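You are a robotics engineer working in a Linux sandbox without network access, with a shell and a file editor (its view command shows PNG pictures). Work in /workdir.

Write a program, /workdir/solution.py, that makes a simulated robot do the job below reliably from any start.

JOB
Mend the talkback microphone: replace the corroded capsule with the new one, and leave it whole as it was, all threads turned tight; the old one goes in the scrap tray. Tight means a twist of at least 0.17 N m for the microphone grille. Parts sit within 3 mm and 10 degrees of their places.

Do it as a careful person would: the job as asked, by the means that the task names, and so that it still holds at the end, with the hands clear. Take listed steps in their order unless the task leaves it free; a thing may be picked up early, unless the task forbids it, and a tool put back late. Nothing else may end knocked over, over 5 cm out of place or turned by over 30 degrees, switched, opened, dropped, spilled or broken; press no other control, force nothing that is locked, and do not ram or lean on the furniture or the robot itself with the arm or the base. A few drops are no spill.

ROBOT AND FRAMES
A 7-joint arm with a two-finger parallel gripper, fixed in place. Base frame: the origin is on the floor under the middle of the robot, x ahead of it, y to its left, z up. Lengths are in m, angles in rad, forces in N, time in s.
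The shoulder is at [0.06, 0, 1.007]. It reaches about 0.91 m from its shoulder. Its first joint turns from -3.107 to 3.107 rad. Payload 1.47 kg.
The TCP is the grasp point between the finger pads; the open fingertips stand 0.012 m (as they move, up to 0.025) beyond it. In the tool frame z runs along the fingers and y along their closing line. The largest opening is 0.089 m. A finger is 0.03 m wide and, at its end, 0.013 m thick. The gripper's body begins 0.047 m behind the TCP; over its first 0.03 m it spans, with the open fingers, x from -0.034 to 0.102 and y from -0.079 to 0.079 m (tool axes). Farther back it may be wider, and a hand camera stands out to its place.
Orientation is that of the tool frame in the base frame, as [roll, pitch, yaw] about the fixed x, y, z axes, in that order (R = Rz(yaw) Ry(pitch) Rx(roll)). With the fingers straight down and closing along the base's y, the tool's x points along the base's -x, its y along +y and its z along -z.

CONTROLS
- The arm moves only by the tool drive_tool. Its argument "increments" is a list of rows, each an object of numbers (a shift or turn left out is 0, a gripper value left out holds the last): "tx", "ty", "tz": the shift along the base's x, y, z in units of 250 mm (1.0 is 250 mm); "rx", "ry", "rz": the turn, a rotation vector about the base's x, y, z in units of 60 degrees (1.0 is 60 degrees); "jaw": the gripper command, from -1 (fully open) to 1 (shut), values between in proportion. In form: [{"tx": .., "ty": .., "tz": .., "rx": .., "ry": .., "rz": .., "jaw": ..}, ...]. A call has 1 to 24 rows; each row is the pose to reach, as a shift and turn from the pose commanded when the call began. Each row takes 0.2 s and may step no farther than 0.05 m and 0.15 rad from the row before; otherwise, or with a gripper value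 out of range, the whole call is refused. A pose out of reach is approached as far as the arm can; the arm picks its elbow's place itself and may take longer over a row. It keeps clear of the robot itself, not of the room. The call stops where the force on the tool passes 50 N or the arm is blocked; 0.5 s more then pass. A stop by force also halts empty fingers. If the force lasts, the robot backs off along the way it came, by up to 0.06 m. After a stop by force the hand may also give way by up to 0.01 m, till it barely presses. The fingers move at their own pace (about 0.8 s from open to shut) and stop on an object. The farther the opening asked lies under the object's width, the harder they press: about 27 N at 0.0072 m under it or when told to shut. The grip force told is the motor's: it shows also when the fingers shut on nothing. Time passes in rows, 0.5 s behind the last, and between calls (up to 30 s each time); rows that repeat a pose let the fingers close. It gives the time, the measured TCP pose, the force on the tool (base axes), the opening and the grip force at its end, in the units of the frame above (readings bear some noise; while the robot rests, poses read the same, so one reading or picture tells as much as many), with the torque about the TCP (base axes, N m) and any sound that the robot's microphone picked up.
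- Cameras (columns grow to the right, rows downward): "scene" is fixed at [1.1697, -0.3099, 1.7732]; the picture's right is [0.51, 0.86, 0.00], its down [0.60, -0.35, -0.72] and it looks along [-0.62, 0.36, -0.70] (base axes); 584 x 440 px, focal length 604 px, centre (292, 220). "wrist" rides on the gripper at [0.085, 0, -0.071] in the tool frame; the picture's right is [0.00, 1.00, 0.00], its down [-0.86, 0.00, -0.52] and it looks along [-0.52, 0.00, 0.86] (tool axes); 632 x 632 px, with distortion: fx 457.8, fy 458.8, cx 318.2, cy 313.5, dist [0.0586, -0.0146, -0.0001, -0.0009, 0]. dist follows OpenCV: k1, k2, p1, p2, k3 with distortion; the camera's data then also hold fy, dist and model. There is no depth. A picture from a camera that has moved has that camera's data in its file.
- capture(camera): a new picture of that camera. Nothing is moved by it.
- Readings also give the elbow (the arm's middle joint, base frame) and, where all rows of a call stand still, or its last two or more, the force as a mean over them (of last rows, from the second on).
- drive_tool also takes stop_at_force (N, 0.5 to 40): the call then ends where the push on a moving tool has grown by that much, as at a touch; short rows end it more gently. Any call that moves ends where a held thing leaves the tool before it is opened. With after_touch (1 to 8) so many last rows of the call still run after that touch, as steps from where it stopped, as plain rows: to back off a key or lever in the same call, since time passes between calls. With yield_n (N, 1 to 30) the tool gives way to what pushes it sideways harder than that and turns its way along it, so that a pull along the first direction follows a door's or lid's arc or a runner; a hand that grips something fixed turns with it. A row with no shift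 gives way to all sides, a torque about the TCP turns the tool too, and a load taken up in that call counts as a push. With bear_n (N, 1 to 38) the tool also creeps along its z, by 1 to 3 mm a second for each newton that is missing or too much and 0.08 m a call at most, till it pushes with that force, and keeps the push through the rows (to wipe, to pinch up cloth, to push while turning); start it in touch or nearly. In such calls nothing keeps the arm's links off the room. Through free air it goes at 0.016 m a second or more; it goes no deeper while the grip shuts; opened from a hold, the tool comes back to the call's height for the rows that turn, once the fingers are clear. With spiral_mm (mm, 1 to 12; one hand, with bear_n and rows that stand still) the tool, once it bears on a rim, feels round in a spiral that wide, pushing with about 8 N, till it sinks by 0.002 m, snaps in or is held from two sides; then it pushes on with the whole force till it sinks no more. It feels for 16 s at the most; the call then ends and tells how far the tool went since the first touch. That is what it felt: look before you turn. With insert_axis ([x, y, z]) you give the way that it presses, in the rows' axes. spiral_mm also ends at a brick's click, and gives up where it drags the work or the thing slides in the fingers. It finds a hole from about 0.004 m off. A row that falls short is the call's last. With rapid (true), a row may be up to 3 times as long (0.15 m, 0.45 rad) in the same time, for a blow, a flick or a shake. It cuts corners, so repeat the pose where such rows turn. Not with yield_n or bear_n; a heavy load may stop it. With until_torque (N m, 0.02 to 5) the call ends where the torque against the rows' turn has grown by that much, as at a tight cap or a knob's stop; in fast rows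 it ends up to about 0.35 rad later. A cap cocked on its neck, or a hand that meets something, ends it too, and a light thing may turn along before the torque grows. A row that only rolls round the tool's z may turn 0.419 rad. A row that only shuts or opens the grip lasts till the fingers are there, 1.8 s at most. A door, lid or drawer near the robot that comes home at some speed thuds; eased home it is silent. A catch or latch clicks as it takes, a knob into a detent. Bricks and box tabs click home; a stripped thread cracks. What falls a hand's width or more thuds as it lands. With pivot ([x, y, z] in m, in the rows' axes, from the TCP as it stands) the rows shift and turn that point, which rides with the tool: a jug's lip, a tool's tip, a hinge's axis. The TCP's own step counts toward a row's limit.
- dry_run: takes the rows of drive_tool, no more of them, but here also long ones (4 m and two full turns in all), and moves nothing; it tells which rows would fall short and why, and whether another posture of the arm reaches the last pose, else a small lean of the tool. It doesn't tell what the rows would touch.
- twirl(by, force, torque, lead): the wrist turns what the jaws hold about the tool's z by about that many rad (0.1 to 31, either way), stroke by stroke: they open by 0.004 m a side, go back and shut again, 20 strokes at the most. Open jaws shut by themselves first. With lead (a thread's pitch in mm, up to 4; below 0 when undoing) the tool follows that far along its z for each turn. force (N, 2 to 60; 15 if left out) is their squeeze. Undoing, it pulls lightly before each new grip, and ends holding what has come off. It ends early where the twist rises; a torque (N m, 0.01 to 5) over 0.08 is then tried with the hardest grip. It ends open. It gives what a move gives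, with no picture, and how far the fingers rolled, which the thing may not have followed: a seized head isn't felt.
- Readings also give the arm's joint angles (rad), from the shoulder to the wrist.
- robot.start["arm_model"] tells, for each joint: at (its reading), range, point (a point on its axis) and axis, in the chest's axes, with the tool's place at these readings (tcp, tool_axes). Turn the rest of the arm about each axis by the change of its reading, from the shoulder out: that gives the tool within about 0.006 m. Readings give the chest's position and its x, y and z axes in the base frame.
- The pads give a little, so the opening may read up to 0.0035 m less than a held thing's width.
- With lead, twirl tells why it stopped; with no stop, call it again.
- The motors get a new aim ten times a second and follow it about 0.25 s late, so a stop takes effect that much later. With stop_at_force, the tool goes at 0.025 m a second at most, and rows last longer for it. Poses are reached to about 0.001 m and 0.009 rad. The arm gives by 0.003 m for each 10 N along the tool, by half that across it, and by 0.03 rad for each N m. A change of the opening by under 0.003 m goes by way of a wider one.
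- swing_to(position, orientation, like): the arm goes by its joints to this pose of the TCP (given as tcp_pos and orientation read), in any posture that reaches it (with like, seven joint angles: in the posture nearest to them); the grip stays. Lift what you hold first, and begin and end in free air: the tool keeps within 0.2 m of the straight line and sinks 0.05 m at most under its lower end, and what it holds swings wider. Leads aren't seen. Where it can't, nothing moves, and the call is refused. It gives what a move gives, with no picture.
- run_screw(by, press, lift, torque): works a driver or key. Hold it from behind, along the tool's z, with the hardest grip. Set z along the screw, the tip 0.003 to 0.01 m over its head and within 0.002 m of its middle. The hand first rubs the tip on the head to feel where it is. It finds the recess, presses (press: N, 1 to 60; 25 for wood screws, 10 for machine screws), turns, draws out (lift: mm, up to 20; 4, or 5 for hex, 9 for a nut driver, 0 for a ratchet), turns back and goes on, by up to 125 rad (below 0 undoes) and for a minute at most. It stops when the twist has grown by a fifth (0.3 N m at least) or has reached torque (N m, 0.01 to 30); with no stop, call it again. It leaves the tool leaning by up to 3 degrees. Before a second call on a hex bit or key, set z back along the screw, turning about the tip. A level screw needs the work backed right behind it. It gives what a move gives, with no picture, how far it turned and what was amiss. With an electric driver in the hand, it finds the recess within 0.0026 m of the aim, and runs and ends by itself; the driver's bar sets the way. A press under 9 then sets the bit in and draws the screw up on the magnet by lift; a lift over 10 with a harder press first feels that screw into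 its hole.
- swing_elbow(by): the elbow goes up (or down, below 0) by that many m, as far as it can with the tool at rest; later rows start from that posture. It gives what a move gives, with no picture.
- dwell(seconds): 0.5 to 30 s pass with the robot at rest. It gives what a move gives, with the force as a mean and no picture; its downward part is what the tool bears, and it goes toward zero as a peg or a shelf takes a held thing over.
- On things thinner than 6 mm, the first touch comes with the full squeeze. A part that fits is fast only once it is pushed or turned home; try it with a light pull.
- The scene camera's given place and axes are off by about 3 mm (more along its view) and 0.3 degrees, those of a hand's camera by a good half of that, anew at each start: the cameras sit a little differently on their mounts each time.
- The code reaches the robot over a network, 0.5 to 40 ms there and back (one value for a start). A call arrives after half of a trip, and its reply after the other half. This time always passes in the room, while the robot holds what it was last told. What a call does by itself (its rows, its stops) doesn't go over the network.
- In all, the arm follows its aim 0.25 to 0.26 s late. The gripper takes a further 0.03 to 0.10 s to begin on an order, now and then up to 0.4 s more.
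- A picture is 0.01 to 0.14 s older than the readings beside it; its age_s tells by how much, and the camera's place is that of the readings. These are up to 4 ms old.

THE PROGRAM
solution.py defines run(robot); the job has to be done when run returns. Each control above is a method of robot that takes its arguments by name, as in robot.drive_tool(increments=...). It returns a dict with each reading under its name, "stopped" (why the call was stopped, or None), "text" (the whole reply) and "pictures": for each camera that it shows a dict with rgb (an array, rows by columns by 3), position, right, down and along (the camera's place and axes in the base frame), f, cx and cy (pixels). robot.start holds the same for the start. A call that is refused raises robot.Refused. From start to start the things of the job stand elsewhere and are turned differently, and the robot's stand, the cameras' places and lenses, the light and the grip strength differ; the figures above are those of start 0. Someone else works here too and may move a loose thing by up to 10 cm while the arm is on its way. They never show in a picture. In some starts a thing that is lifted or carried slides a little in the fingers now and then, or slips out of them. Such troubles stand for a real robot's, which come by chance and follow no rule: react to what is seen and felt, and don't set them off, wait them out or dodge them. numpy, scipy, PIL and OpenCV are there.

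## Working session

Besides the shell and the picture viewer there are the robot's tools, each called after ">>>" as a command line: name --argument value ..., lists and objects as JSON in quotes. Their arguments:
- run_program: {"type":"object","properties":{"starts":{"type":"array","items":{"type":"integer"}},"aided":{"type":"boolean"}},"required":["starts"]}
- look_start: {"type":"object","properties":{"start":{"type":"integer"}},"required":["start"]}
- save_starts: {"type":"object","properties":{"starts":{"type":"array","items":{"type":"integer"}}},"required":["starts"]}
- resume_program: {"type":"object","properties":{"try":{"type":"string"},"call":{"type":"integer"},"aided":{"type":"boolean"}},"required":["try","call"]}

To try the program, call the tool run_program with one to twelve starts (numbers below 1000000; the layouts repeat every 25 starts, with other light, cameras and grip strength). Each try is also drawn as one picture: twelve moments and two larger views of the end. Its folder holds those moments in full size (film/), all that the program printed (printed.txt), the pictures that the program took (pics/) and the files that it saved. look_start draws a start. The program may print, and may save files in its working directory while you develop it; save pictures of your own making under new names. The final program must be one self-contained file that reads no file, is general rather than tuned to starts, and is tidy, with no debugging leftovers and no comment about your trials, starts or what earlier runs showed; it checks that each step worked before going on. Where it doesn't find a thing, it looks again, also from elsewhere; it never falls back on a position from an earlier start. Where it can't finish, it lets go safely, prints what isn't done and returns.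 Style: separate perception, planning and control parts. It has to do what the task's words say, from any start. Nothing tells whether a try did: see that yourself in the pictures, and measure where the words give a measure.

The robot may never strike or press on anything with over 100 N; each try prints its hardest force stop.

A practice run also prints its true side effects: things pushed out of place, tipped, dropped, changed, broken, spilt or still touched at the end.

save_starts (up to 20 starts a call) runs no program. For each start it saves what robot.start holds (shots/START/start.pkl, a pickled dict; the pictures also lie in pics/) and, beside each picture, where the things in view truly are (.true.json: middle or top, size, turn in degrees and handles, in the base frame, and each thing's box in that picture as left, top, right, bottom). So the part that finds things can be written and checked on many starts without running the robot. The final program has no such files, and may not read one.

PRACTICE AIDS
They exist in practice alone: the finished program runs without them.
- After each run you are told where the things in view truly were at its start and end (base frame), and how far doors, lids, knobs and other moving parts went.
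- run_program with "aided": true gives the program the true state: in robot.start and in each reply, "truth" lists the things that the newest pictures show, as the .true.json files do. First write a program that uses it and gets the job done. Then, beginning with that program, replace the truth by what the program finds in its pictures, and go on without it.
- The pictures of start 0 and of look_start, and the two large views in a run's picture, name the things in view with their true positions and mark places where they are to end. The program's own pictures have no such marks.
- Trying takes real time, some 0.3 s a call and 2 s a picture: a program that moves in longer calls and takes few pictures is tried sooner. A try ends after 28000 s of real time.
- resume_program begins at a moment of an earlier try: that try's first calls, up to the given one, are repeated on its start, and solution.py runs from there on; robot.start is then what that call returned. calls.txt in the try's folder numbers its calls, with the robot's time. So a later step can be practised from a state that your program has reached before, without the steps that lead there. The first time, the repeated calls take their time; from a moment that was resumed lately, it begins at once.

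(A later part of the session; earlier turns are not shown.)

```bash
cd /workdir; cat src/c_edges.py src/d_marks.py
```

```text
RIDGE = 2


@dataclass
class Edges:
    """Points on a part's edges, with the outward direction of each in the picture.

    `sign` is 1 where the outside is the brighter side, -1 where it is the
    darker, 0 where it may be either, and RIDGE for a thin bright line.
    """
    points: np.ndarray
    normals: np.ndarray
    sign: np.ndarray

    @staticmethod
    def join(parts):
        return Edges(*(np.concatenate([getattr(p, name) for p in parts])
                       for name in ('points', 'normals', 'sign')))

    def only(self, keep):
        return Edges(self.points[keep], self.normals[keep], self.sign[keep])


def circle_edges(view, pose, centre, radius, sign, count):
    """Edges of a circle that lies square to the part's axis."""
    angles = np.arange(count) * 2 * np.pi / count
    points = centre + radius * level(angles)
    pixels = view.project(pose(points))
    tangents = np.roll(pixels, -1, 0) - np.roll(pixels, 1, 0)
    normals = unit(tangents[:, ::-1] * [1, -1] + 1e-9)
    normals *= np.sign(((pixels - pixels.mean(0)) * normals).sum(1, keepdims=True))
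    return Edges(points, normals, np.full(count, sign))


def edge_response(view, pixels, edges, offsets, width):
    """How strong an edge lies at each offset along each normal."""
    tangents = edges.normals[:, ::-1] * [1, -1]
    across = np.concatenate([offsets + k for k in (-3, -1, 0, 1, 3)])
    spots = (pixels[:, None, None] + across[:, None, None] * edges.normals[:, None, None]
             + np.arange(-width, width + 1)[:, None] * tangents[:, None, None])
    far_in, inner, middle, outer, far_out = np.split(view.sample(view.rgb, spots).mean(2), 5, 1)
    light = middle.mean((1, 2), keepdims=True) + 25
    step, ridge = (outer - inner) / light, np.minimum(middle - far_in, middle - far_out) / light
    sign = edges.sign[:, None]
    return np.select([sign == 0, sign == RIDGE], [np.sqrt((step ** 2).mean(2)), np.maximum(ridge.mean(2), 0)],
                     np.maximum(step.mean(2) * sign, 0))


def match_edges(view, pose, edges, reach, width):
    """The picture's edges next to the model's: (edges, pixels, weights)."""
    pixels = view.project(pose(edges.points))
    inside = view.holds(pixels, reach + 2)
    edges, pixels = edges.only(inside), pixels[inside]
    if not len(pixels):
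        return edges, pixels, np.zeros(0)
    offsets = np.arange(-reach - 0.5, reach + 0.75, 0.5)
    response = edge_response(view, pixels, edges, offsets, width)
    middle = response[:, 1:-1]
    is_peak = (middle >= response[:, :-2]) & (middle > response[:, 2:])
    liking = middle * is_peak * np.exp(-0.5 * (offsets[1:-1] / reach) ** 2)
    rows, best = np.arange(len(pixels)), liking.argmax(1) + 1
    before, top, after = (response[rows, best + k] for k in (-1, 0, 1))
    fine = np.clip((after - before) / np.maximum(2 * (2 * top - before - after), 1e-6), -1, 1)
    found = pixels + (offsets[best] + 0.5 * fine)[:, None] * edges.normals
    return edges, found, (liking.max(1) > 0) * top ** 2 / (top ** 2 + 0.05 ** 2)


def fit_edges(pose, views, model, freedom, reaches, width=1, frame=np.eye(3), pivot=np.zeros(3), swell=1.0):
    """Move a part till its edges lie on the pictures' edges.

    `freedom` tells how far it may be expected to shift along and turn about
    the axes of `frame` (0: not at all), `swell` by how many pixels blur may
    push all edges in or out.  Returns the pose and the share of the model's
    edges that the pictures bear out.
    """
    start, freedom = pose, np.asarray(freedom, float)
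    free = freedom > 0

    def moved(amounts):
        step = np.zeros(6)
        step[free] = amounts[1:] * freedom[free]
        return start.turned(frame @ step[3:], start(pivot)).shifted(frame @ step[:3])

    def misses(amounts, matches):
        trial = moved(amounts)
        return np.concatenate([((view.project(trial(edges.points)) - found) * edges.normals).sum(1)
                               for view, (edges, found, _) in zip(views, matches)]) + swell * amounts[0]

    amounts, support = np.zeros(free.sum() + 1), 0.0
    for reach in reaches:
        matches = [match_edges(view, pose, model(view, pose), reach, width) for view in views]
        weights = np.concatenate([match[2] for match in matches])
        if len(weights) < 10:
            return pose, 0.0
        miss = misses(amounts, matches)
        slope = np.stack([(misses(amounts + 1e-3 * e, matches) - miss) / 1e-3
                          for e in np.eye(len(amounts))], 1)
        step = np.zeros_like(amounts)
        for tolerance in np.geomspace(reach, max(0.7, reach / 4), 6):
            trust = weights / (1 + ((miss + slope @ step) / tolerance) ** 2) ** 2
            step = -np.linalg.solve(slope.T @ (slope * trust[:, None]) + np.eye(len(step)),
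                                    slope.T @ (miss * trust) + amounts)
        amounts = amounts + step
        pose = moved(amounts)
        support = float(np.mean(weights * (np.abs(miss + slope @ step) < 1.0)))
    return pose, support


def redness(view):
    red, green, blue = np.moveaxis(view.rgb + 10, 2, 0)
    return np.clip(np.log(red / np.maximum(green, blue)) - 0.3, 0, 0.7) / 0.7


def base_edges(view, pose):
    """The rim of the microphone's base, less what its own wall and body blur or hide."""
    edges = circle_edges(view, pose, (BASE_TOP - BENCH) * UP, BASE_RADIUS, 0, 180)
    sight = view.origin - pose(edges.points)
    facing = (unit(edges.points * [1, 1, 0]) @ pose.axes.T * sight).sum(1) / sight[:, 2]
    toward = unit((view.origin - pose.origin) * [1, 1, 0])
    behind = edges.points @ pose.axes.T @ toward < -0.85 * BASE_RADIUS
    return edges.only(~behind & ((facing < 0.02) | (facing > 0.3)))


def measure_base(view, guess):
    """The middle of the top of the microphone's base, its distance judged by its size; or None."""
    pose, support = fit_edges(Pose.along(at_height(guess, BENCH)), [view], base_edges,
                              [0.01, 0.01, 0.005, 0, 0, 0], (12, 8, 5, 3, 2, 2), width=3, swell=0)
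    return pose((BASE_TOP - BENCH) * UP) if support > 0.4 else None


def socket_edges(view, pose):
    holes = [circle_edges(view, pose, hole, SOCKET_HOLE_RADIUS, 1, 20) for hole in SOCKET_HOLES]
    return Edges.join(holes + [circle_edges(view, pose, SOCKET_DOT, DOT_RADIUS, 0, 20),
                               circle_edges(view, pose, 0 * UP, NECK_RADIUS, 0, 48)])


def measure_socket(view, guess):
    """The socket's face, its x toward the red dot, or None where it doesn't show."""
    centre = at_height(guess, SOCKET_TOP)
    size = view.pixels_for(SOCKET_HOLE_RADIUS, centre)
    dark = blur(view.shade, 2 * size) - blur(view.shade, size / 2)
    steps = np.arange(-0.008, 0.0081, 0.0005)
    xs, ys, marks = np.meshgrid(steps, steps, np.radians(np.arange(0, 360, 3)))
    centres = centre + np.stack([xs, ys, np.zeros_like(xs)], -1)

    def value(image, spot):
        return view.sample(image, view.project(centres + spot[0] * level(marks) + spot[1] * level(marks + np.pi / 2)))

    holes = np.min([value(dark, hole) for hole in SOCKET_HOLES], 0)
    dot = value(blur(redness(view), size / 2), SOCKET_DOT)
    score = np.maximum(holes, 0) * dot
    best = np.unravel_index(score.argmax(), score.shape)
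    if score[best] < 0.02:
        return None
    pose, support = fit_edges(Pose.along(centres[best], UP, marks[best]), [view], socket_edges,
                              [0.002, 0.002, 0.002, 0, 0, 0.2], (3, 2, 2))
    return pose if support > 0.5 else None


def face_edges(view, pose):
    top = CAPSULE_LENGTH * UP
    holes = [circle_edges(view, pose, top + FACE_RING * level(k * np.pi / 4), FACE_HOLE_RADIUS, 1, 16)
             for k in range(8)]
    return Edges.join(holes)


def find_face_holes(view):
    """Pixels of the eight holes in the new capsule's yellow face, in turn, or None."""
    yellow = blur(view.rgb[..., :2].mean(2) - view.rgb[..., 2], 0.7)
    octagon = level(np.arange(8) * np.pi / 4)[:, :2]
    best, least = None, 0.06
    for threshold in np.geomspace(8, 130, 16):
        contours, tree = cv2.findContours((yellow > threshold).astype(np.uint8),
                                          cv2.RETR_CCOMP, cv2.CHAIN_APPROX_NONE)
        if tree is None:
            continue
        parents = tree[0, :, 3]
        for parent in np.nonzero(np.bincount(parents[parents >= 0]) >= 8)[0]:
            holes = [cv2.moments(contours[i]) for i in np.nonzero(parents == parent)[0][:30]]
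            holes = sorted(holes, key=lambda m: -m['m00'])[:8]
            if holes[-1]['m00'] < max(4, 0.25 * holes[0]['m00']):
                continue
            pixels = np.array([[m['m10'] / m['m00'], m['m01'] / m['m00']] for m in holes])
            spokes = pixels - pixels.mean(0)
            order = np.argsort(-np.arctan2(spokes[:, 1], spokes[:, 0]))
            mapping = np.linalg.lstsq(octagon, spokes[order], rcond=None)[0]
            misfit = np.sqrt(((octagon @ mapping - spokes[order]) ** 2).sum() / (spokes ** 2).sum())
            if misfit < least:
                best, least = pixels[order], misfit
    return best


def dots_showing(view, pose):
    """How red the picture is where the capsule's dots would be; 0 for dots that face away."""
    points = np.array([[radius, 0, z] for z, radius in CAPSULE_DOTS])
    facing = unit(view.origin - pose(points)) @ pose.axes[:, 0] > 0.1
    size = view.pixels_for(DOT_RADIUS, pose.origin)
    red = ndimage.maximum_filter(blur(redness(view), 1.0), int(2 * size) + 1)
    return float((view.sample(red, view.project(pose(points))) * facing).sum())


def measure_capsule(view, axis=UP, upright=False):
    """The new capsule from its face: (pose, whether a red dot fixed its turn), or None.

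    `axis` is roughly the way it points; `upright` says that it is known to stand.
    """
    pixels = find_face_holes(view)
    if pixels is None:
        return None
    rays = view.rays(pixels) @ view.axes.T
    ring = FACE_RING * level(np.arange(8) * np.pi / 4)
    _, turns, shifts, _ = cv2.solvePnPGeneric(ring, rays[:, :2] / rays[:, 2:], np.eye(3), None,
                                              flags=cv2.SOLVEPNP_IPPE)
    camera = Pose(view.origin, view.axes.T)
    face = max((camera * Pose(shift.ravel(), turn(vector.ravel())) for vector, shift in zip(turns, shifts)),
               key=lambda pose: pose.axis @ axis)
    if upright:
        face = Pose.along(face.origin, UP, bearing(face.axes[:, 0]))
    lean = 0 if upright else 0.2
    pose, support = fit_edges(face.shifted(-CAPSULE_LENGTH * face.axis), [view], face_edges,
                              [0.01, 0.01, 0.01, lean, lean, 0.2], (3, 2, 2),
                              frame=face.axes, pivot=CAPSULE_LENGTH * UP)
    if support < 0.6:
        return None
    options = [pose.turned(pose.axis * k * np.pi / 4, pose.origin) for k in range(8)]
    scores = np.array([dots_showing(view, option) for option in options])
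    return options[scores.argmax()], bool(scores.max() > 0.3 and scores.max() > 2 * np.sort(scores)[-2])
```

```bash
cd /workdir; cat src/e_solids.py src/f_survey.py src/g_calib.py
```

```text
def outline_edges(view, pose, solid, spacing=3.0):
    """The edges of a turned part's outline, evenly spread."""
    hulls = []
    for piece in solid.pieces:
        points = solid.rings(piece, 64)
        pixels = view.project(pose(points)).astype(np.float32)
        ring = cv2.convexHull(pixels, returnPoints=False).ravel()
        hulls.append((points[np.append(ring, ring[0])], pixels[np.append(ring, ring[0])]))
    parts = []
    for points, pixels in hulls:
        sides = np.diff(pixels, axis=0)
        way = np.append(0, np.cumsum(np.linalg.norm(sides, axis=1)))
        stops = np.linspace(0, way[-1], max(12, int(way[-1] / spacing)), endpoint=False)
        side = np.searchsorted(way, stops, 'right') - 1
        points = np.stack([np.interp(stops, way, points[:, k]) for k in range(3)], 1)
        normals = unit(sides[side][:, ::-1] * [1, -1] + 1e-9)
        beyond = view.project(pose(points)) + 0.7 * normals
        bare = [all(cv2.pointPolygonTest(other, (float(x), float(y)), False) < 0
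                    for _, other in hulls if other is not pixels) for x, y in beyond]
        parts.append(Edges(points, normals, np.zeros(len(points), int)).only(np.array(bare)))
    return Edges.join(parts)


def grille_edges(view, pose):
    """The grille's outline and the near side of the bright rim of its band."""
    rim = circle_edges(view, pose, GRILLE_RIM[0] * UP, GRILLE_RIM[1], RIDGE, 160)
    spokes = unit(rim.points * [1, 1, 0]) @ pose.axes.T
    facing = (spokes * unit(view.origin - pose(rim.points))).sum(1) > 0.1
    return Edges.join([outline_edges(view, pose, GRILLE), rim.only(facing)])


def old_capsule_edges(view, pose):
    return outline_edges(view, pose, CAPSULE, 2.0)


def new_capsule_edges(view, pose):
    """The new capsule's outline and, where it shows, the border of its yellow face."""
    face = circle_edges(view, pose, CAPSULE_LENGTH * UP, FACE_RADIUS, 0, 48)
    showing = unit(view.origin - pose(face.points)) @ pose.axis > 0.15
    return Edges.join([outline_edges(view, pose, CAPSULE, 2.0), face.only(showing)])


def mesh_map(view, near):
    """Where the picture shows grey metal with many small holes."""
    warm, yellow = view.hues
    pitch = view.pixels_for(0.0033, near)
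    size = 2 * int(max(pitch / 2, 2)) + 1
    holes = cv2.morphologyEx(blur(view.shade, 0.6), cv2.MORPH_BLACKHAT, np.ones((size, size)))
    lines = np.maximum(*(cv2.morphologyEx(holes, cv2.MORPH_OPEN, np.ones(shape))
                         for shape in ((1, 2 * size), (2 * size, 1))))
    density = blur(ramp(holes - lines, 0.06, 0.3), pitch)
    return ramp(density, 0.02, 0.14) * ramp(warm, 0.55, 0.35) * ramp(yellow, 0.65, 0.45)


def blue_map(view, near):
    """Where the picture shows the new capsule's blue, or yellow next to it."""
    warm, yellow = view.hues
    cast = np.clip(np.median(warm + yellow), -0.2, 0.3)
    blue = ramp(cast - warm - yellow, 0.35, 0.65)
    beside = ndimage.maximum_filter(blur(blue, 1.0), int(view.pixels_for(0.03, near)))
    return np.maximum(blue, ramp(yellow, 0.35, 0.55) * ramp(warm, 0.5, 0.35) * beside)


def brown_map(view, near):
    """Where the picture shows the corroded capsule's brown, or verdigris next to it."""
    warm, yellow = view.hues
    brown = ramp(yellow, 0.25, 0.45) * ramp(warm, 0.12, 0.22) * ramp(warm, 0.7, 0.55)
    beside = ndimage.maximum_filter(blur(brown, 1.0), int(view.pixels_for(0.015, near)))
    return np.maximum(brown, ramp(warm, 0.05, -0.1) * ramp(yellow, -0.05, 0.05) * beside)


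@dataclass
class Part:
    """A loose part: its shape, how it shows, and where it is (None while that isn't known)."""
    name: str
    solid: Solid
    edges: object
    material: object
    pose: Pose = None

    @property
    def waist(self):
        return self.pose(self.solid.waist * UP)


def outline_scores(view, material, pose, edges, shifts):
    """For each shift of a part, how well its outline lies on edges and frames its material."""
    edges = edges.only(edges.sign != RIDGE)
    edges = edges.only(slice(None, None, max(1, len(edges.sign) // 60)))
    pixels = view.project(pose(edges.points) + shifts[:, None])
    slope = view.sample(view.slope, pixels)
    across, power = (slope * edges.normals).sum(2) ** 2, (slope ** 2).sum(2)
    score = (2 * across - power) / (power + 0.02 ** 2)
    if material is not None:
        middle = pixels.mean(1, keepdims=True)
        for scale, weight in ((0.4, 0.5), (0.8, 0.5), (1.3, -0.8)):
            score += weight * view.sample(material, middle + scale * (pixels - middle))
    return (score * view.holds(pixels)).mean(1)


def grid(first, second, half, step):
    """Shifts in the plane of two directions."""
    steps = np.arange(-round(half / step), round(half / step) + 1) * step
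    return (steps[:, None, None] * first + steps[None, :, None] * second).reshape(-1, 3)


def best_fit(views, part, poses, shifts, freedom, frame=np.eye(3), material=True, finalists=4):
    """The best pose of a part among these poses and shifts, refined, with its score."""
    pivot = part.solid.waist * UP
    maps = [part.material(view, poses[0].origin) if material else None for view in views]

    def scores(pose, offsets):
        return np.mean([outline_scores(view, found, pose, part.edges(view, pose), offsets)
                        for view, found in zip(views, maps)], 0)

    options = []
    for pose in poses:
        score = scores(pose, shifts)
        options.append((score.max(), pose.shifted(shifts[score.argmax()])))
    size = views[0].pixels_for(part.solid.width, poses[0].origin)
    reaches = [reach for reach in (8, 5) if reach < size / 15] + [3, 3, 2, 2]
    fits = [fit_edges(pose, views, part.edges, freedom, reaches, int(np.clip(size / 30, 1, 5)), frame, pivot, 0.3)
            for _, pose in sorted(options, key=lambda option: -option[0])[:finalists]]
    return max(((pose, float(scores(pose, np.zeros((1, 3)))[0]) / 2 + support) for pose, support in fits),
               key=lambda fit: fit[1])


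def attitudes(solid, spot):
    """The ways in which a part can rest on this spot."""
    tilted = [np.cos(solid.lying_tilt) * UP + np.sin(solid.lying_tilt) * level(k * np.pi / 8) for k in range(16)]
    return [solid.resting(Pose.along(spot, axis), spot) for axis in [UP, -UP] + tilted]


def find_part(view, part, near, half):
    """Poses in which the part may rest on the bench round `near`, the best first, with scores."""
    width = part.solid.width
    plan = Plan(view, at_height(near, BENCH + 0.025), half, 0.003)
    material = plan.of(part.material(view, at_height(near, BENCH))) * plan.seen
    patch = blur(material, width / 4 / plan.cell) - 0.8 * blur(material, width / plan.cell)
    found = []
    for column, row, value in peaks(patch, int(width / plan.cell) + 1, 5):
        if value > 0.12:
            poses = attitudes(part.solid, at_height(plan.point(column, row), BENCH))
            found.append(best_fit([view], part, poses, grid(level(0.0), level(np.pi / 2), 0.02, 0.002),
                                  [0.003, 0.003, 0.002, 0.05, 0.05, 0.2]))
    return sorted(found, key=lambda fit: -fit[1])


def measure_held(view, part, tool, held):
    """How a part that last sat as `held` in the tool's frame sits now; None where that doesn't show."""
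    pose = tool * held
    waist = pose(part.solid.waist * UP)
    freedom = [0.002, 0.0005, 0.002, 0.01, 0.03, 0.01]
    best, score = best_fit([view], part, [pose], np.zeros((1, 3)), freedom, tool.axes, material=False)
    for angle in (0, -0.1, 0.1, -0.25, 0.25):
        slid, rival = best_fit([view], part, [pose.turned(angle * tool.axes[:, 1], waist)],
                               grid(tool.axes[:, 0], tool.axes[:, 2], 0.014, 0.0007), freedom, tool.axes,
                               material=False)
        rival -= 0.05 + 0.5 * angle_between(slid.axis, pose.axis)
        if rival > score:
            best, score = slid, rival
    return tool.inverse() * best if score > 0.7 else None


def find_trays(view, near, half):
    """Orange patches of the tray's size, the best first, each with its misfit in size."""
    warm, yellow = view.hues
    plan = Plan(view, at_height(near, TRAY_RIM), half, 0.002)
    found = []
    for threshold in (0.25, 0.35, 0.5, 0.65):
        orange = (plan.of(((warm > threshold) & (yellow > 0.15)).astype(np.float32)) > 0.5) & plan.seen
        orange = cv2.morphologyEx(orange.astype(np.uint8), cv2.MORPH_OPEN, np.ones((2, 2)))
        for contour in cv2.findContours(orange, cv2.RETR_EXTERNAL, cv2.CHAIN_APPROX_SIMPLE)[0]:
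            middle, sides, angle = cv2.minAreaRect(contour)
            size = np.sort(sides) * plan.cell
            if size[0] < 0.07 or size[1] > 0.14 or cv2.contourArea(contour) < 0.6 * sides[0] * sides[1]:
                continue
            mark = np.radians(angle + (0 if sides[0] < sides[1] else 90))
            found.append((Pose.along(at_height(plan.point(*middle), BENCH), UP, mark),
                          float(np.abs(size - TRAY_SIZE).sum())))
    return sorted(found, key=lambda item: item[1])


def find_bases(view, near, half):
    """Places where a bright disc of the base's size shows, the best first, with scores."""
    plan = Plan(view, at_height(near, BASE_TOP), half, 0.0025)
    down, right = np.gradient(blur(plan.of(view.shade), 1.0))
    slope = -(right + 1j * down)
    strength = plan.seen * np.abs(slope) / (np.abs(slope) + 0.02)
    span = np.arange(-int(BASE_RADIUS / plan.cell) - 4, int(BASE_RADIUS / plan.cell) + 5)
    spokes = span[None] + 1j * span[:, None]
    ring = np.exp(-0.5 * ((np.abs(spokes) - BASE_RADIUS / plan.cell) / 0.8) ** 2)
    score = 0
    for order, part in itertools.product((1, 2, 3, 4), (np.cos, np.sin)):
        score = score + cv2.filter2D((strength * part(order * np.angle(slope))).astype(np.float32), -1,
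                                     ring * part(order * np.angle(spokes)) / ring.sum() / 4,
                                     borderType=cv2.BORDER_CONSTANT)
    return [(at_height(plan.point(column, row), BENCH), value) for column, row, value in peaks(score, 21, 4)]


def card_edges(view, pose):
    corners = view.project(pose(CARD_CORNERS))
    along = np.linspace(0.05, 0.95, 30)[:, None]
    sides = []
    for k in range(4):
        normal = unit(corners[k] - corners[k - 1])[::-1] * [1, -1]
        normal *= np.sign(normal @ (corners[k] - corners.mean(0)))
        sides.append(Edges(CARD_CORNERS[k - 1] + along * (CARD_CORNERS[k] - CARD_CORNERS[k - 1]),
                           np.tile(normal, (len(along), 1)), np.zeros(len(along), int)))
    return Edges.join(sides)


def find_card(view, near):
    """The instruction card: the middle of its lower edge, x the way it leans; or None."""
    warm, yellow = view.hues
    light = cv2.morphologyEx(view.shade, cv2.MORPH_CLOSE, np.ones((5, 5)))
    bench = np.median(Plan(view, at_height(near, BENCH), 0.12, 0.005).of(view.shade))
    pale = ramp(light - bench, 0.3, 0.7) * ramp(yellow, 0.6, 0.45) * ramp(warm, 0.5, 0.35)
    middle = CARD_CORNERS.mean(0)
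    rim = np.concatenate([np.linspace(CARD_CORNERS[k - 1], CARD_CORNERS[k], 4, endpoint=False) for k in range(4)])
    probes = middle + np.concatenate([(rim - middle) * scale for scale in (0.4, 0.85, 1.25)])
    weights = np.repeat([0.5, 0.5, -0.8], len(rim)) / len(rim)
    places = Plan(view, at_height(near, BENCH), 0.3, 0.01).points.reshape(-1, 3)
    options = []
    for mark in bearing(near - view.origin) + np.radians(np.arange(-70, 71, 10)):
        pixels = view.project(places[:, None] + probes @ turn(mark * UP).T)
        score = (view.sample(pale, pixels) * view.holds(pixels)) @ weights
        options.append((score.max(), Pose.along(places[score.argmax()], UP, mark)))
    fits = [fit_edges(pose, [view], card_edges, [0.01, 0.01, 0, 0, 0, 0.1], (14, 10, 6, 3), width=4, swell=2)
            for score, pose in sorted(options, key=lambda option: -option[0])[:3] if score > 0.4]
    pose, support = max(fits, key=lambda fit: fit[1], default=(None, 0))
    return pose if support > 0.25 else None


class BenchMap:
    """Where the bench lies bare round the microphone, and where it ends."""

    def __init__(self, view, centre, hidden):
        self.plan = plan = Plan(view, at_height(centre, BENCH), 0.5, 0.003)
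        warm, yellow = (plan.of(blur(hue, 1.5)) for hue in view.hues)
        shade = plan.of(blur(view.shade, 1.2))
        seen = plan.seen & (plan.of(hidden.astype(np.float32)) == 0)
        reach = np.linalg.norm(plan.points - at_height(centre, BENCH), axis=2)
        around = seen & (reach > BASE_RADIUS + 0.01) & (reach < BASE_RADIUS + 0.05)
        plain = (seen & (np.hypot(*np.gradient(blur(shade, 0.8))) < 0.085)
                 & (shade < np.median(shade[around]) + 0.75)
                 & (warm < np.median(warm[around]) + 0.2) & (yellow < np.median(yellow[around]) + 0.25))
        patches = ndimage.label(ndimage.binary_opening(plain, iterations=2))[0]
        shares = np.bincount(patches[around]) / around.sum()
        self.bare = np.isin(patches, np.nonzero(shares[1:] > 0.04)[0] + 1)
        specks = ndimage.binary_fill_holes(self.bare) & ~self.bare
        self.bare |= specks & ~ndimage.binary_propagation(ndimage.binary_erosion(specks, iterations=2), mask=specks)
        top = np.zeros(plain.shape, np.uint8)
        cells = np.argwhere(self.bare | (reach < BASE_RADIUS))[:, ::-1].astype(np.int32)
        self.border = cv2.convexHull(cells)[:, 0]
        cv2.fillConvexPoly(top, self.border, 1)
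        self.top = top > 0
        self.room = ndimage.distance_transform_edt(self.bare) * plan.cell
        self.inland = ndimage.distance_transform_edt(self.top) * plan.cell


class Calibration:
    """Learns how the wrist camera really sits from landmarks of known height, seen from several sides."""
    SPREAD = np.array([0.002, 0.002, 0.003, 0.003, 0.003, 0.002])

    def __init__(self):
        self.error = np.zeros(6)
        self.sightings = []

    def learn(self, sightings, height, depth_doubt):
        """Take in sightings (view, measured point) of one landmark; returns its place."""
        number = 1 + max((sighting[0] for sighting in self.sightings), default=-1)
        for view, point in sightings:
            self.sightings.append((number, height, depth_doubt, view.stated_origin, view.stated_axes,
                                   view.axes @ (point - view.origin)))
        start = np.append(self.error / self.SPREAD, np.zeros(2 * number + 2))
        fit = least_squares(self._misses, start, loss='soft_l1').x
        self.error = fit[:6] * self.SPREAD
        return at_height(self._landmark(number, fit), height)

    def _landmark(self, number, unknowns):
        origin, axes, local = next(sighting for sighting in self.sightings if sighting[0] == number)[3:]
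        return (origin + local @ axes)[:2] + 0.001 * unknowns[6 + 2 * number:8 + 2 * number]

    def _misses(self, unknowns):
        error = unknowns[:6] * self.SPREAD
        misses = [unknowns[:6]]
        for number, height, depth_doubt, origin, axes, local in self.sightings:
            miss = origin + (error[:3] + turn(error[3:]) @ local) @ axes - at_height(self._landmark(number, unknowns), height)
            ray = unit(local @ axes)
            depth = miss @ ray
            misses += [(miss - depth * ray) / 0.0002, [depth / depth_doubt]]
        return np.concatenate(misses)
```

```bash
cd /workdir; cat src/i_plan.py src/j_control.py
```

```text
# --------------------------------------------------------------------------
# Planning
# --------------------------------------------------------------------------

ROLL_MARGIN = 0.5
HEADINGS = np.radians(np.arange(0, 360, 10))


def hand_pose(point, heading, lean=0.0):
    """Fingers down, the camera looking along `heading`; a lean tips the fingers that way."""
    return Pose(np.array(point, float), turn(heading * UP) @ turn([0, -lean, 0]) @ np.diag([-1.0, 1.0, -1.0]))


def heading_of(tool):
    return bearing(np.cross(tool.axes[:, 1], UP))


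def lean_of(tool):
    return float(np.arctan2(tool.axis @ level(heading_of(tool)), -tool.axis[2]))


def outward(point):
    return bearing(point - SHOULDER)


def roll_of(tool):
    """The heading as seen from the arm, 0 to 2 pi; the last joint's stop lies at both ends."""
    return (heading_of(tool) - outward(tool([0, 0, -WRIST_LENGTH]))) % (2 * np.pi)


def reach_left(tool):
    wrist = tool([0, 0, -WRIST_LENGTH]) - SHOULDER
    along = wrist @ tool.axis
    across = np.linalg.norm(wrist - along * tool.axis)
    return ARM_LENGTH - np.hypot(along, across - WRIST_OFFSET)


def hand_boxes(opening):
    """Boxes (lowest and highest corner, in the tool's frame) that hold the hand; the fingers come first."""
    half = opening / 2
    tip = 0.025 - 0.013 * (opening / FULL_OPENING) ** 2
    return np.array([[[-0.015, half, -0.02], [0.015, half + 0.014, tip]],
                     [[-0.015, -half - 0.014, -0.02], [0.015, -half, tip]],
                     [[-0.018, half, -0.047], [0.018, half + 0.035, -0.015]],
                     [[-0.018, -half - 0.035, -0.047], [0.018, -half, -0.015]],
                     [[-0.034, -0.079, -0.077], [0.102, 0.079, -0.047]],
                     [[-0.045, -0.06, -0.13], [0.115, 0.06, -0.077]],
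                     [[-0.06, -0.06, -0.30], [0.06, 0.06, -0.13]]])


def corners_of(boxes):
    picks = np.array(list(itertools.product((0, 1), repeat=3)))
    return boxes[:, picks, np.arange(3)]


def finger_mask(view, tool, opening):
    """The pixels that the fingers cover."""
    mask = np.zeros(view.shade.shape, np.uint8)
    for corners in corners_of(hand_boxes(opening)[:4]):
        cv2.fillConvexPoly(mask, cv2.convexHull(view.project(tool(corners)).astype(np.int32)), 1)
    return cv2.dilate(mask, np.ones((15, 15))) > 0


def lattice(low, high, step=0.01):
    sides = [np.linspace(a, b, int(np.ceil((b - a) / step)) + 1) for a, b in zip(low, high)]
    return np.stack(np.meshgrid(*sides), -1).reshape(-1, 3)


def microphone_shape(foot, top):
    """Points on the microphone, which reaches up to `top` with whatever it carries."""
    spokes = level(np.arange(24) * np.pi / 12)
    rings = [(BASE_TOP, radius) for radius in (0.035, 0.05, BASE_RADIUS)]
    rings += [(z, 0.02) for z in np.arange(BASE_TOP, GRILLE_FOOT, 0.01)]
    rings += [(z, 0.026 if top > SOCKET_TOP + 0.04 else 0.015) for z in np.linspace(GRILLE_FOOT, top, 6)]
    return np.concatenate([at_height(foot, z) + radius * spokes for z, radius in rings + [(top, 0.006)]])


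def card_shape(card):
    """Points on the card and in the wedge of its struts."""
    points = lattice([0, -0.075, 0], [0.11, 0.075, 0.09])
    return card(points[np.abs(points[:, 2] - 0.09 * (1 - np.abs(points[:, 0] / 0.055 - 1))) < 0.008])


def overhang_shape(card):
    """Points that wall off the air over the rear of the bench, where a lamp hangs."""
    return card(lattice([0.16, -0.2, 0.28], [0.22, 0.5, 0.5], 0.03))


def tray_shape(tray):
    half = np.array([*TRAY_SIZE, 0]) / 2
    points = lattice(-half, half, 0.007)
    return tray(points[(np.abs(points[:, :2]) > half[:2] - 0.001).any(1)] + (TRAY_RIM - BENCH) * UP)


class Room:
    """What the hand has to keep off: the bench, and things given as points on their surfaces."""

    def __init__(self, shapes):
        self.points = np.concatenate([np.full((1, 3), 10.0), *shapes])

    def clearance(self, tool, opening, cargo=None):
        """The least gap round the hand and, if given, round the points that it carries."""
        boxes = hand_boxes(opening)
        if cargo is not None:
            boxes = np.concatenate([boxes, [[cargo.min(0), cargo.max(0)]]])
        local = tool.inverse()(self.points)[:, None]
        gaps = np.maximum(np.maximum(boxes[:, 0] - local, local - boxes[:, 1]), 0)
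        return np.sqrt((gaps ** 2).sum(2).min())

    def cost(self, tool, opening):
        """How awkward it is to have the hand here; infinite where it can't be."""
        reach, roll = reach_left(tool), roll_of(tool)
        if reach < 0.004 or not ROLL_MARGIN - 0.01 < roll < 2 * np.pi - ROLL_MARGIN + 0.01:
            return np.inf
        heights = tool(corners_of(hand_boxes(opening)))[..., 2].min(1) - BENCH
        gap = min(self.clearance(tool, opening), heights[4:].min())
        if gap < 0.004 or heights.min() < 0.002:
            return np.inf
        return 100 * max(0.02 - gap, 0) + 40 * max(0.03 - reach, 0) + abs(lean_of(tool))


def turning_cost(start, goal):
    return 0.05 * abs(roll_of(goal) - roll_of(start))


def grasps(part, room, opening):
    """(cost, tool pose) of the ways to take a part by its waist, the fingers closing square to its axis."""
    tilt = part.pose.tilt
    if tilt < 0.2:
        ways = itertools.product(HEADINGS, (0, -0.2, -0.4, -0.6))
    elif tilt > np.pi - 0.2:
        ways = itertools.product(HEADINGS, (0, -0.4, -0.8))
    else:
        ways = itertools.product(bearing(part.pose.axis) + np.array([0, np.pi]), np.arange(-11, 6) / 10)
    fingers = corners_of(hand_boxes(part.solid.width)[:2])
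    options = []
    for heading, lean in ways:
        tool = hand_pose(part.waist, heading, lean)
        tool = tool.shifted(-0.010 * tool.axis)
        floor = part.pose(part.solid.skin())[:, 2].min()
        tool = tool.shifted(max(floor + 0.004 - tool(fingers)[..., 2].min(), 0) * UP)
        options.append((room.cost(tool, opening) + 40 * max(0.01 - reach_left(tool.shifted(0.04 * UP)), 0), tool))
    return sorted((option for option in options if option[0] < np.inf), key=lambda option: option[0])


def placements(solid, held, spot, tilt):
    """Tool poses that rest a held part on the spot with its axis at this tilt."""
    slant = np.arctan2(-held.axis[0], -held.axis[2])
    for lean in {round(wrap(slant - tilt), 4), round(wrap(slant + tilt), 4)}:
        if abs(lean) < 1.15:
            for heading in HEADINGS:
                yield solid.resting(hand_pose(spot, heading, lean) * held, spot) * held.inverse()


def plan_transfer(part, room, opening, goals, start, shunned=()):
    """The cheapest grasp, and the tool pose in which the part is then at one of its goals; or None.

    `goals(held)` yields (extra cost, tool pose) for a part that sits as `held` in the tool's frame.
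    """
    best, least = None, np.inf
    for cost, grasp in grasps(part, room, opening):
        if cost >= least:
            break
        if any(angle_between(grasp.axes[:, 0], other.axes[:, 0]) < 0.3 for other in shunned):
            continue
        cost += turning_cost(start, grasp)
        for extra, goal in goals(grasp.inverse() * part.pose):
            total = cost + extra + turning_cost(grasp, goal)
            if total < least:
                total += room.cost(goal, opening)
                if total < least:
                    best, least = (grasp, goal), total
    return best


def plan_look(point, distance, room, opening, start, headings=HEADINGS):
    """A tool pose whose camera sees the point from `distance` before the fingers, or None."""
    options = []
    for heading, lean in itertools.product(headings, (0, -0.2, 0.2, -0.4, 0.4, -0.6)):
        tool = hand_pose(point, heading, lean)
        tool = tool.shifted(-distance * tool.axis)
        options.append((room.cost(tool, opening) + turning_cost(start, tool), tool))
    cost, tool = min(options, key=lambda option: option[0])
    return tool if cost < np.inf else None


def plan_overview(point, start):
    """A high pose, short of the point, from which the camera sees the bench round it."""
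    away = outward(point)
    place = at_height(SHOULDER, BENCH + 0.34) + np.clip(flat_distance(point, SHOULDER) - 0.1, 0.33, 0.52) * level(away)
    return hand_pose(place, away + (ROLL_MARGIN if roll_of(start) < np.pi else -ROLL_MARGIN))


def rest_spots(bench, things, microphone, count=12):
    """Bare places on the bench for a loose part: near the microphone, far from edges and other things."""
    cells = (slice(None, None, 3),) * 2
    points, room, inland = bench.plan.points[cells], bench.room[cells], bench.inland[cells]
    way = np.linalg.norm(points - microphone, axis=2)
    crowd = np.min([np.linalg.norm((points - thing)[..., :2], axis=2) for thing in things] + [way], 0)
    stretch = np.linalg.norm((points - SHOULDER)[..., :2], axis=2)
    cost = (way + 3 * np.maximum(0.045 - room, 0) + 1.5 * np.maximum(0.12 - inland, 0)
            + 3 * np.maximum(0.105 - crowd, 0) + 3 * np.maximum(stretch - 0.66, 0))
    cost[(room < 0.028) | (crowd < 0.075) | (way < 0.095) | (stretch > 0.71) | (stretch < 0.33)] = np.inf
    spots = []
    while len(spots) < count and cost.min() < np.inf:
        best = np.unravel_index(cost.argmin(), cost.shape)
        spots.append((10 * cost[best], points[best]))
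        cost[np.linalg.norm(points - points[best], axis=2) < 0.03] = np.inf
    return spots


def glide(start, goal, spin, step):
    """Poses from start to goal, a row apart, on an arc round the shoulder; the heading changes by `spin`."""
    rest = Rotation.from_matrix((turn(spin * UP) @ start.axes).T @ goal.axes).as_rotvec()
    sweep = wrap(outward(goal.origin) - outward(start.origin))
    radii = [flat_distance(pose.origin, SHOULDER) for pose in (start, goal)]
    length = np.linalg.norm([sweep * max(radii), radii[1] - radii[0], goal.origin[2] - start.origin[2]])
    count = max(1, int(np.ceil(max(length / step, np.hypot(abs(spin) + abs(rest[2]), np.hypot(*rest[:2])) / 0.12))))
    poses = []
    for t in np.arange(1, count + 1) / count:
        place = SHOULDER + (radii[0] + t * (radii[1] - radii[0])) * level(outward(start.origin) + t * sweep)
        poses.append(Pose(at_height(place, start.origin[2] + t * (goal.origin[2] - start.origin[2])),
                          turn(t * spin * UP) @ start.axes @ turn(t * rest)))
    return poses


def plan_route(start, roll, goal, room, opening, cargo, step):
    """Up, across and down to the goal, no higher than it takes to clear things.  `roll` is the start's."""
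    wrists = [outward(pose([0, 0, -WRIST_LENGTH])) for pose in (start, goal)]
    spin = roll_of(goal) - roll + wrap(wrists[1] - wrists[0])
    floor = corners_of(hand_boxes(opening)).reshape(-1, 3)
    if cargo is not None:
        floor = np.concatenate([floor, cargo])
    ends = min(room.clearance(pose, opening, cargo) for pose in (start, goal))
    near = flat_distance(start.origin, goal.origin) < 0.02 and abs(spin) < 0.2
    best, least = None, np.inf
    for rise, inward in itertools.product(np.arange(0, 0.2, 0.01), (0, 0.05, 0.1)):
        height = max(start.origin[2], goal.origin[2]) + rise
        first, second = (Pose(at_height(pose.origin - inward * level(outward(pose.origin)), height), pose.axes)
                         for pose in (start, goal))
        across = glide(first, second, spin, step)
        route = glide(start, first, 0, step) + across + glide(second, goal, 0, step)
        gap = min(room.clearance(pose, opening, cargo) for pose in across)
        low = min(pose(floor)[:, 2].min() for pose in across) - BENCH
        faults = (max(min(0.012, ends if near else 1) - gap, 0) + (0 if near else max(0.035 - low, 0))
                  + max(min(0.004, ends) - min(room.clearance(pose, opening, cargo) for pose in route), 0)
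                  + max(min(0.003, reach_left(start)) - min(reach_left(pose) for pose in route), 0))
        if faults < 1e-4:
            return route
        if faults < least:
            best, least = route, faults
    return best if least < 0.008 else None


# --------------------------------------------------------------------------
# Control
# --------------------------------------------------------------------------

class Trouble(Exception):
    """A step didn't work as it should."""


class Dropped(Trouble):
    """The held part has left the fingers."""


def row(shift=(0, 0, 0), vector=(0, 0, 0)):
    values = [*(np.asarray(shift) / 0.25), *(np.asarray(vector) / (np.pi / 3))]
    return dict(zip(('tx', 'ty', 'tz', 'rx', 'ry', 'rz'), map(float, values)))


def rows_through(start, poses):
    return [row(pose.origin - start.origin, Rotation.from_matrix(pose.axes @ start.axes.T).as_rotvec())
            for pose in poses]


class Arm:
    """Moves, grips and feels."""

    def __init__(self, robot):
        self.robot = robot
        self.reading = robot.start
        self.carrying = False
        self.heard = ''

    @property
    def tool(self):
        return Pose(np.array(self.reading['tcp_pos'], float),
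                    Rotation.from_euler('xyz', self.reading['orientation']).as_matrix())

    @property
    def opening(self):
        return self.reading['gripper_width']

    @property
    def roll(self):
        """The tool's roll, on that side of the last joint's stop where the joint really is."""
        by_joint = np.pi - self.reading['joint angles'][6]
        return by_joint + wrap(roll_of(self.tool) - by_joint)

    def call(self, control, **arguments):
        """Run a control; returns why it stopped early, if it did."""
        try:
            self.reading = getattr(self.robot, control)(**arguments)
        except self.robot.Refused as refusal:
            raise Trouble(f'a move was refused: {refusal}')
        self.heard += ' ' + str(self.reading.get('heard', ''))
        stopped = self.reading['stopped']
        if self.carrying and (self.opening < 0.012 or 'left the tool' in (stopped or '')):
            self.carrying = False
            raise Dropped('the part slipped out of the fingers')
        return stopped

    def drive(self, rows, **options):
        return self.call('drive_tool', increments=rows, **options)

    def follow(self, poses, **options):
        """Go through these poses; returns why the arm stopped on the way, if it did."""
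        start = self.tool
        for first in range(0, len(poses), 22):
            leg = poses[first:first + 22]
            stopped = self.drive(rows_through(start, leg), **options)
            if stopped:
                return stopped
            start = leg[-1]
        return None

    def settle(self, goal, point=np.zeros(3), within=0.0006):
        """Work the tool to the goal till `point` (in the tool's frame) is sideways within that of its place."""
        for _ in range(10):
            tool = self.tool
            miss = goal(point) - tool(point)
            vector = Rotation.from_matrix(goal.axes @ tool.axes.T).as_rotvec()
            if np.hypot(*miss[:2]) < within and abs(miss[2]) < 0.0012 and np.linalg.norm(vector) < 0.012:
                return
            if np.linalg.norm(miss) > 0.003 or np.linalg.norm(vector) > 0.03:
                stopped = self.follow(glide(tool, goal, 0, 0.01))
            else:
                stopped = self.drive([row(0.6 * (goal.origin - tool.origin), 0.6 * vector)])
            if stopped:
                raise Trouble(f'the arm was stopped: {stopped}')
        if np.linalg.norm(goal(point) - self.tool(point)) > 0.004:
            raise Trouble('the arm does not get to its place')

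    def feel(self, shift, force, step):
        """Shift the tool till it meets this force; tells whether it did."""
        count = max(1, int(np.ceil(np.linalg.norm(shift) / step)))
        tool = self.tool
        return bool(self.follow([tool.shifted(shift * k / count) for k in range(1, count + 1)], stop_at_force=force))

    def open_to(self, width):
        self.carrying = False
        self.drive([{'jaw': float(np.clip(1 - 2 * width / FULL_OPENING, -1, 1))}])

    def shut_on(self, width):
        """Shut the fingers; tells whether they hold something of this width."""
        self.drive([{'jaw': 1.0}])
        return width - 0.006 < self.opening < width + 0.004

    def wait_still(self):
        for _ in range(6):
            before = self.tool
            self.call('dwell', seconds=0.5)
            probe = [0.085, 0, 0.1]
            if np.linalg.norm(self.tool(probe) - before(probe)) < 0.0003:
                return

    def wrench(self, count=4):
        """The mean force and torque on the resting tool."""
        samples = []
        for _ in range(count):
            self.call('dwell', seconds=0.5)
            samples.append([self.reading['force'], self.reading['wrist_torque']])
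        return np.mean(samples, 0)

    def twist(self, angle, press, step, **options):
        """Turn about the vertical (positive: anticlockwise from above), pressing down with that force."""
        if press:
            options['bear_n'] = press
        count = int(np.ceil(abs(angle) / step))
        for first in range(0, count, 24):
            stopped = self.drive([row(vector=angle * k / count * UP) for k in range(1, min(24, count - first) + 1)],
                                 **options)
            if stopped:
                return stopped
        return None

    def press(self, force, **options):
        return self.drive([row()] * 3, bear_n=force, **options)


class Eyes:
    """Takes pictures.  The wrist camera's place is reckoned from the tool's, so that both agree."""

    def __init__(self, robot, arm):
        self.robot, self.arm = robot, arm
        self.mount = arm.tool.inverse()(robot.start['pictures']['wrist']['position'])
        self.calibration = Calibration()

    def scene(self):
        return View(self.robot.capture(camera='scene')['pictures']['scene'])

    def wrist(self):
        self.arm.wait_still()
        picture = self.robot.capture(camera='wrist')['pictures']['wrist']
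        return View(dict(picture, position=self.arm.tool(self.mount)), self.calibration.error)
```

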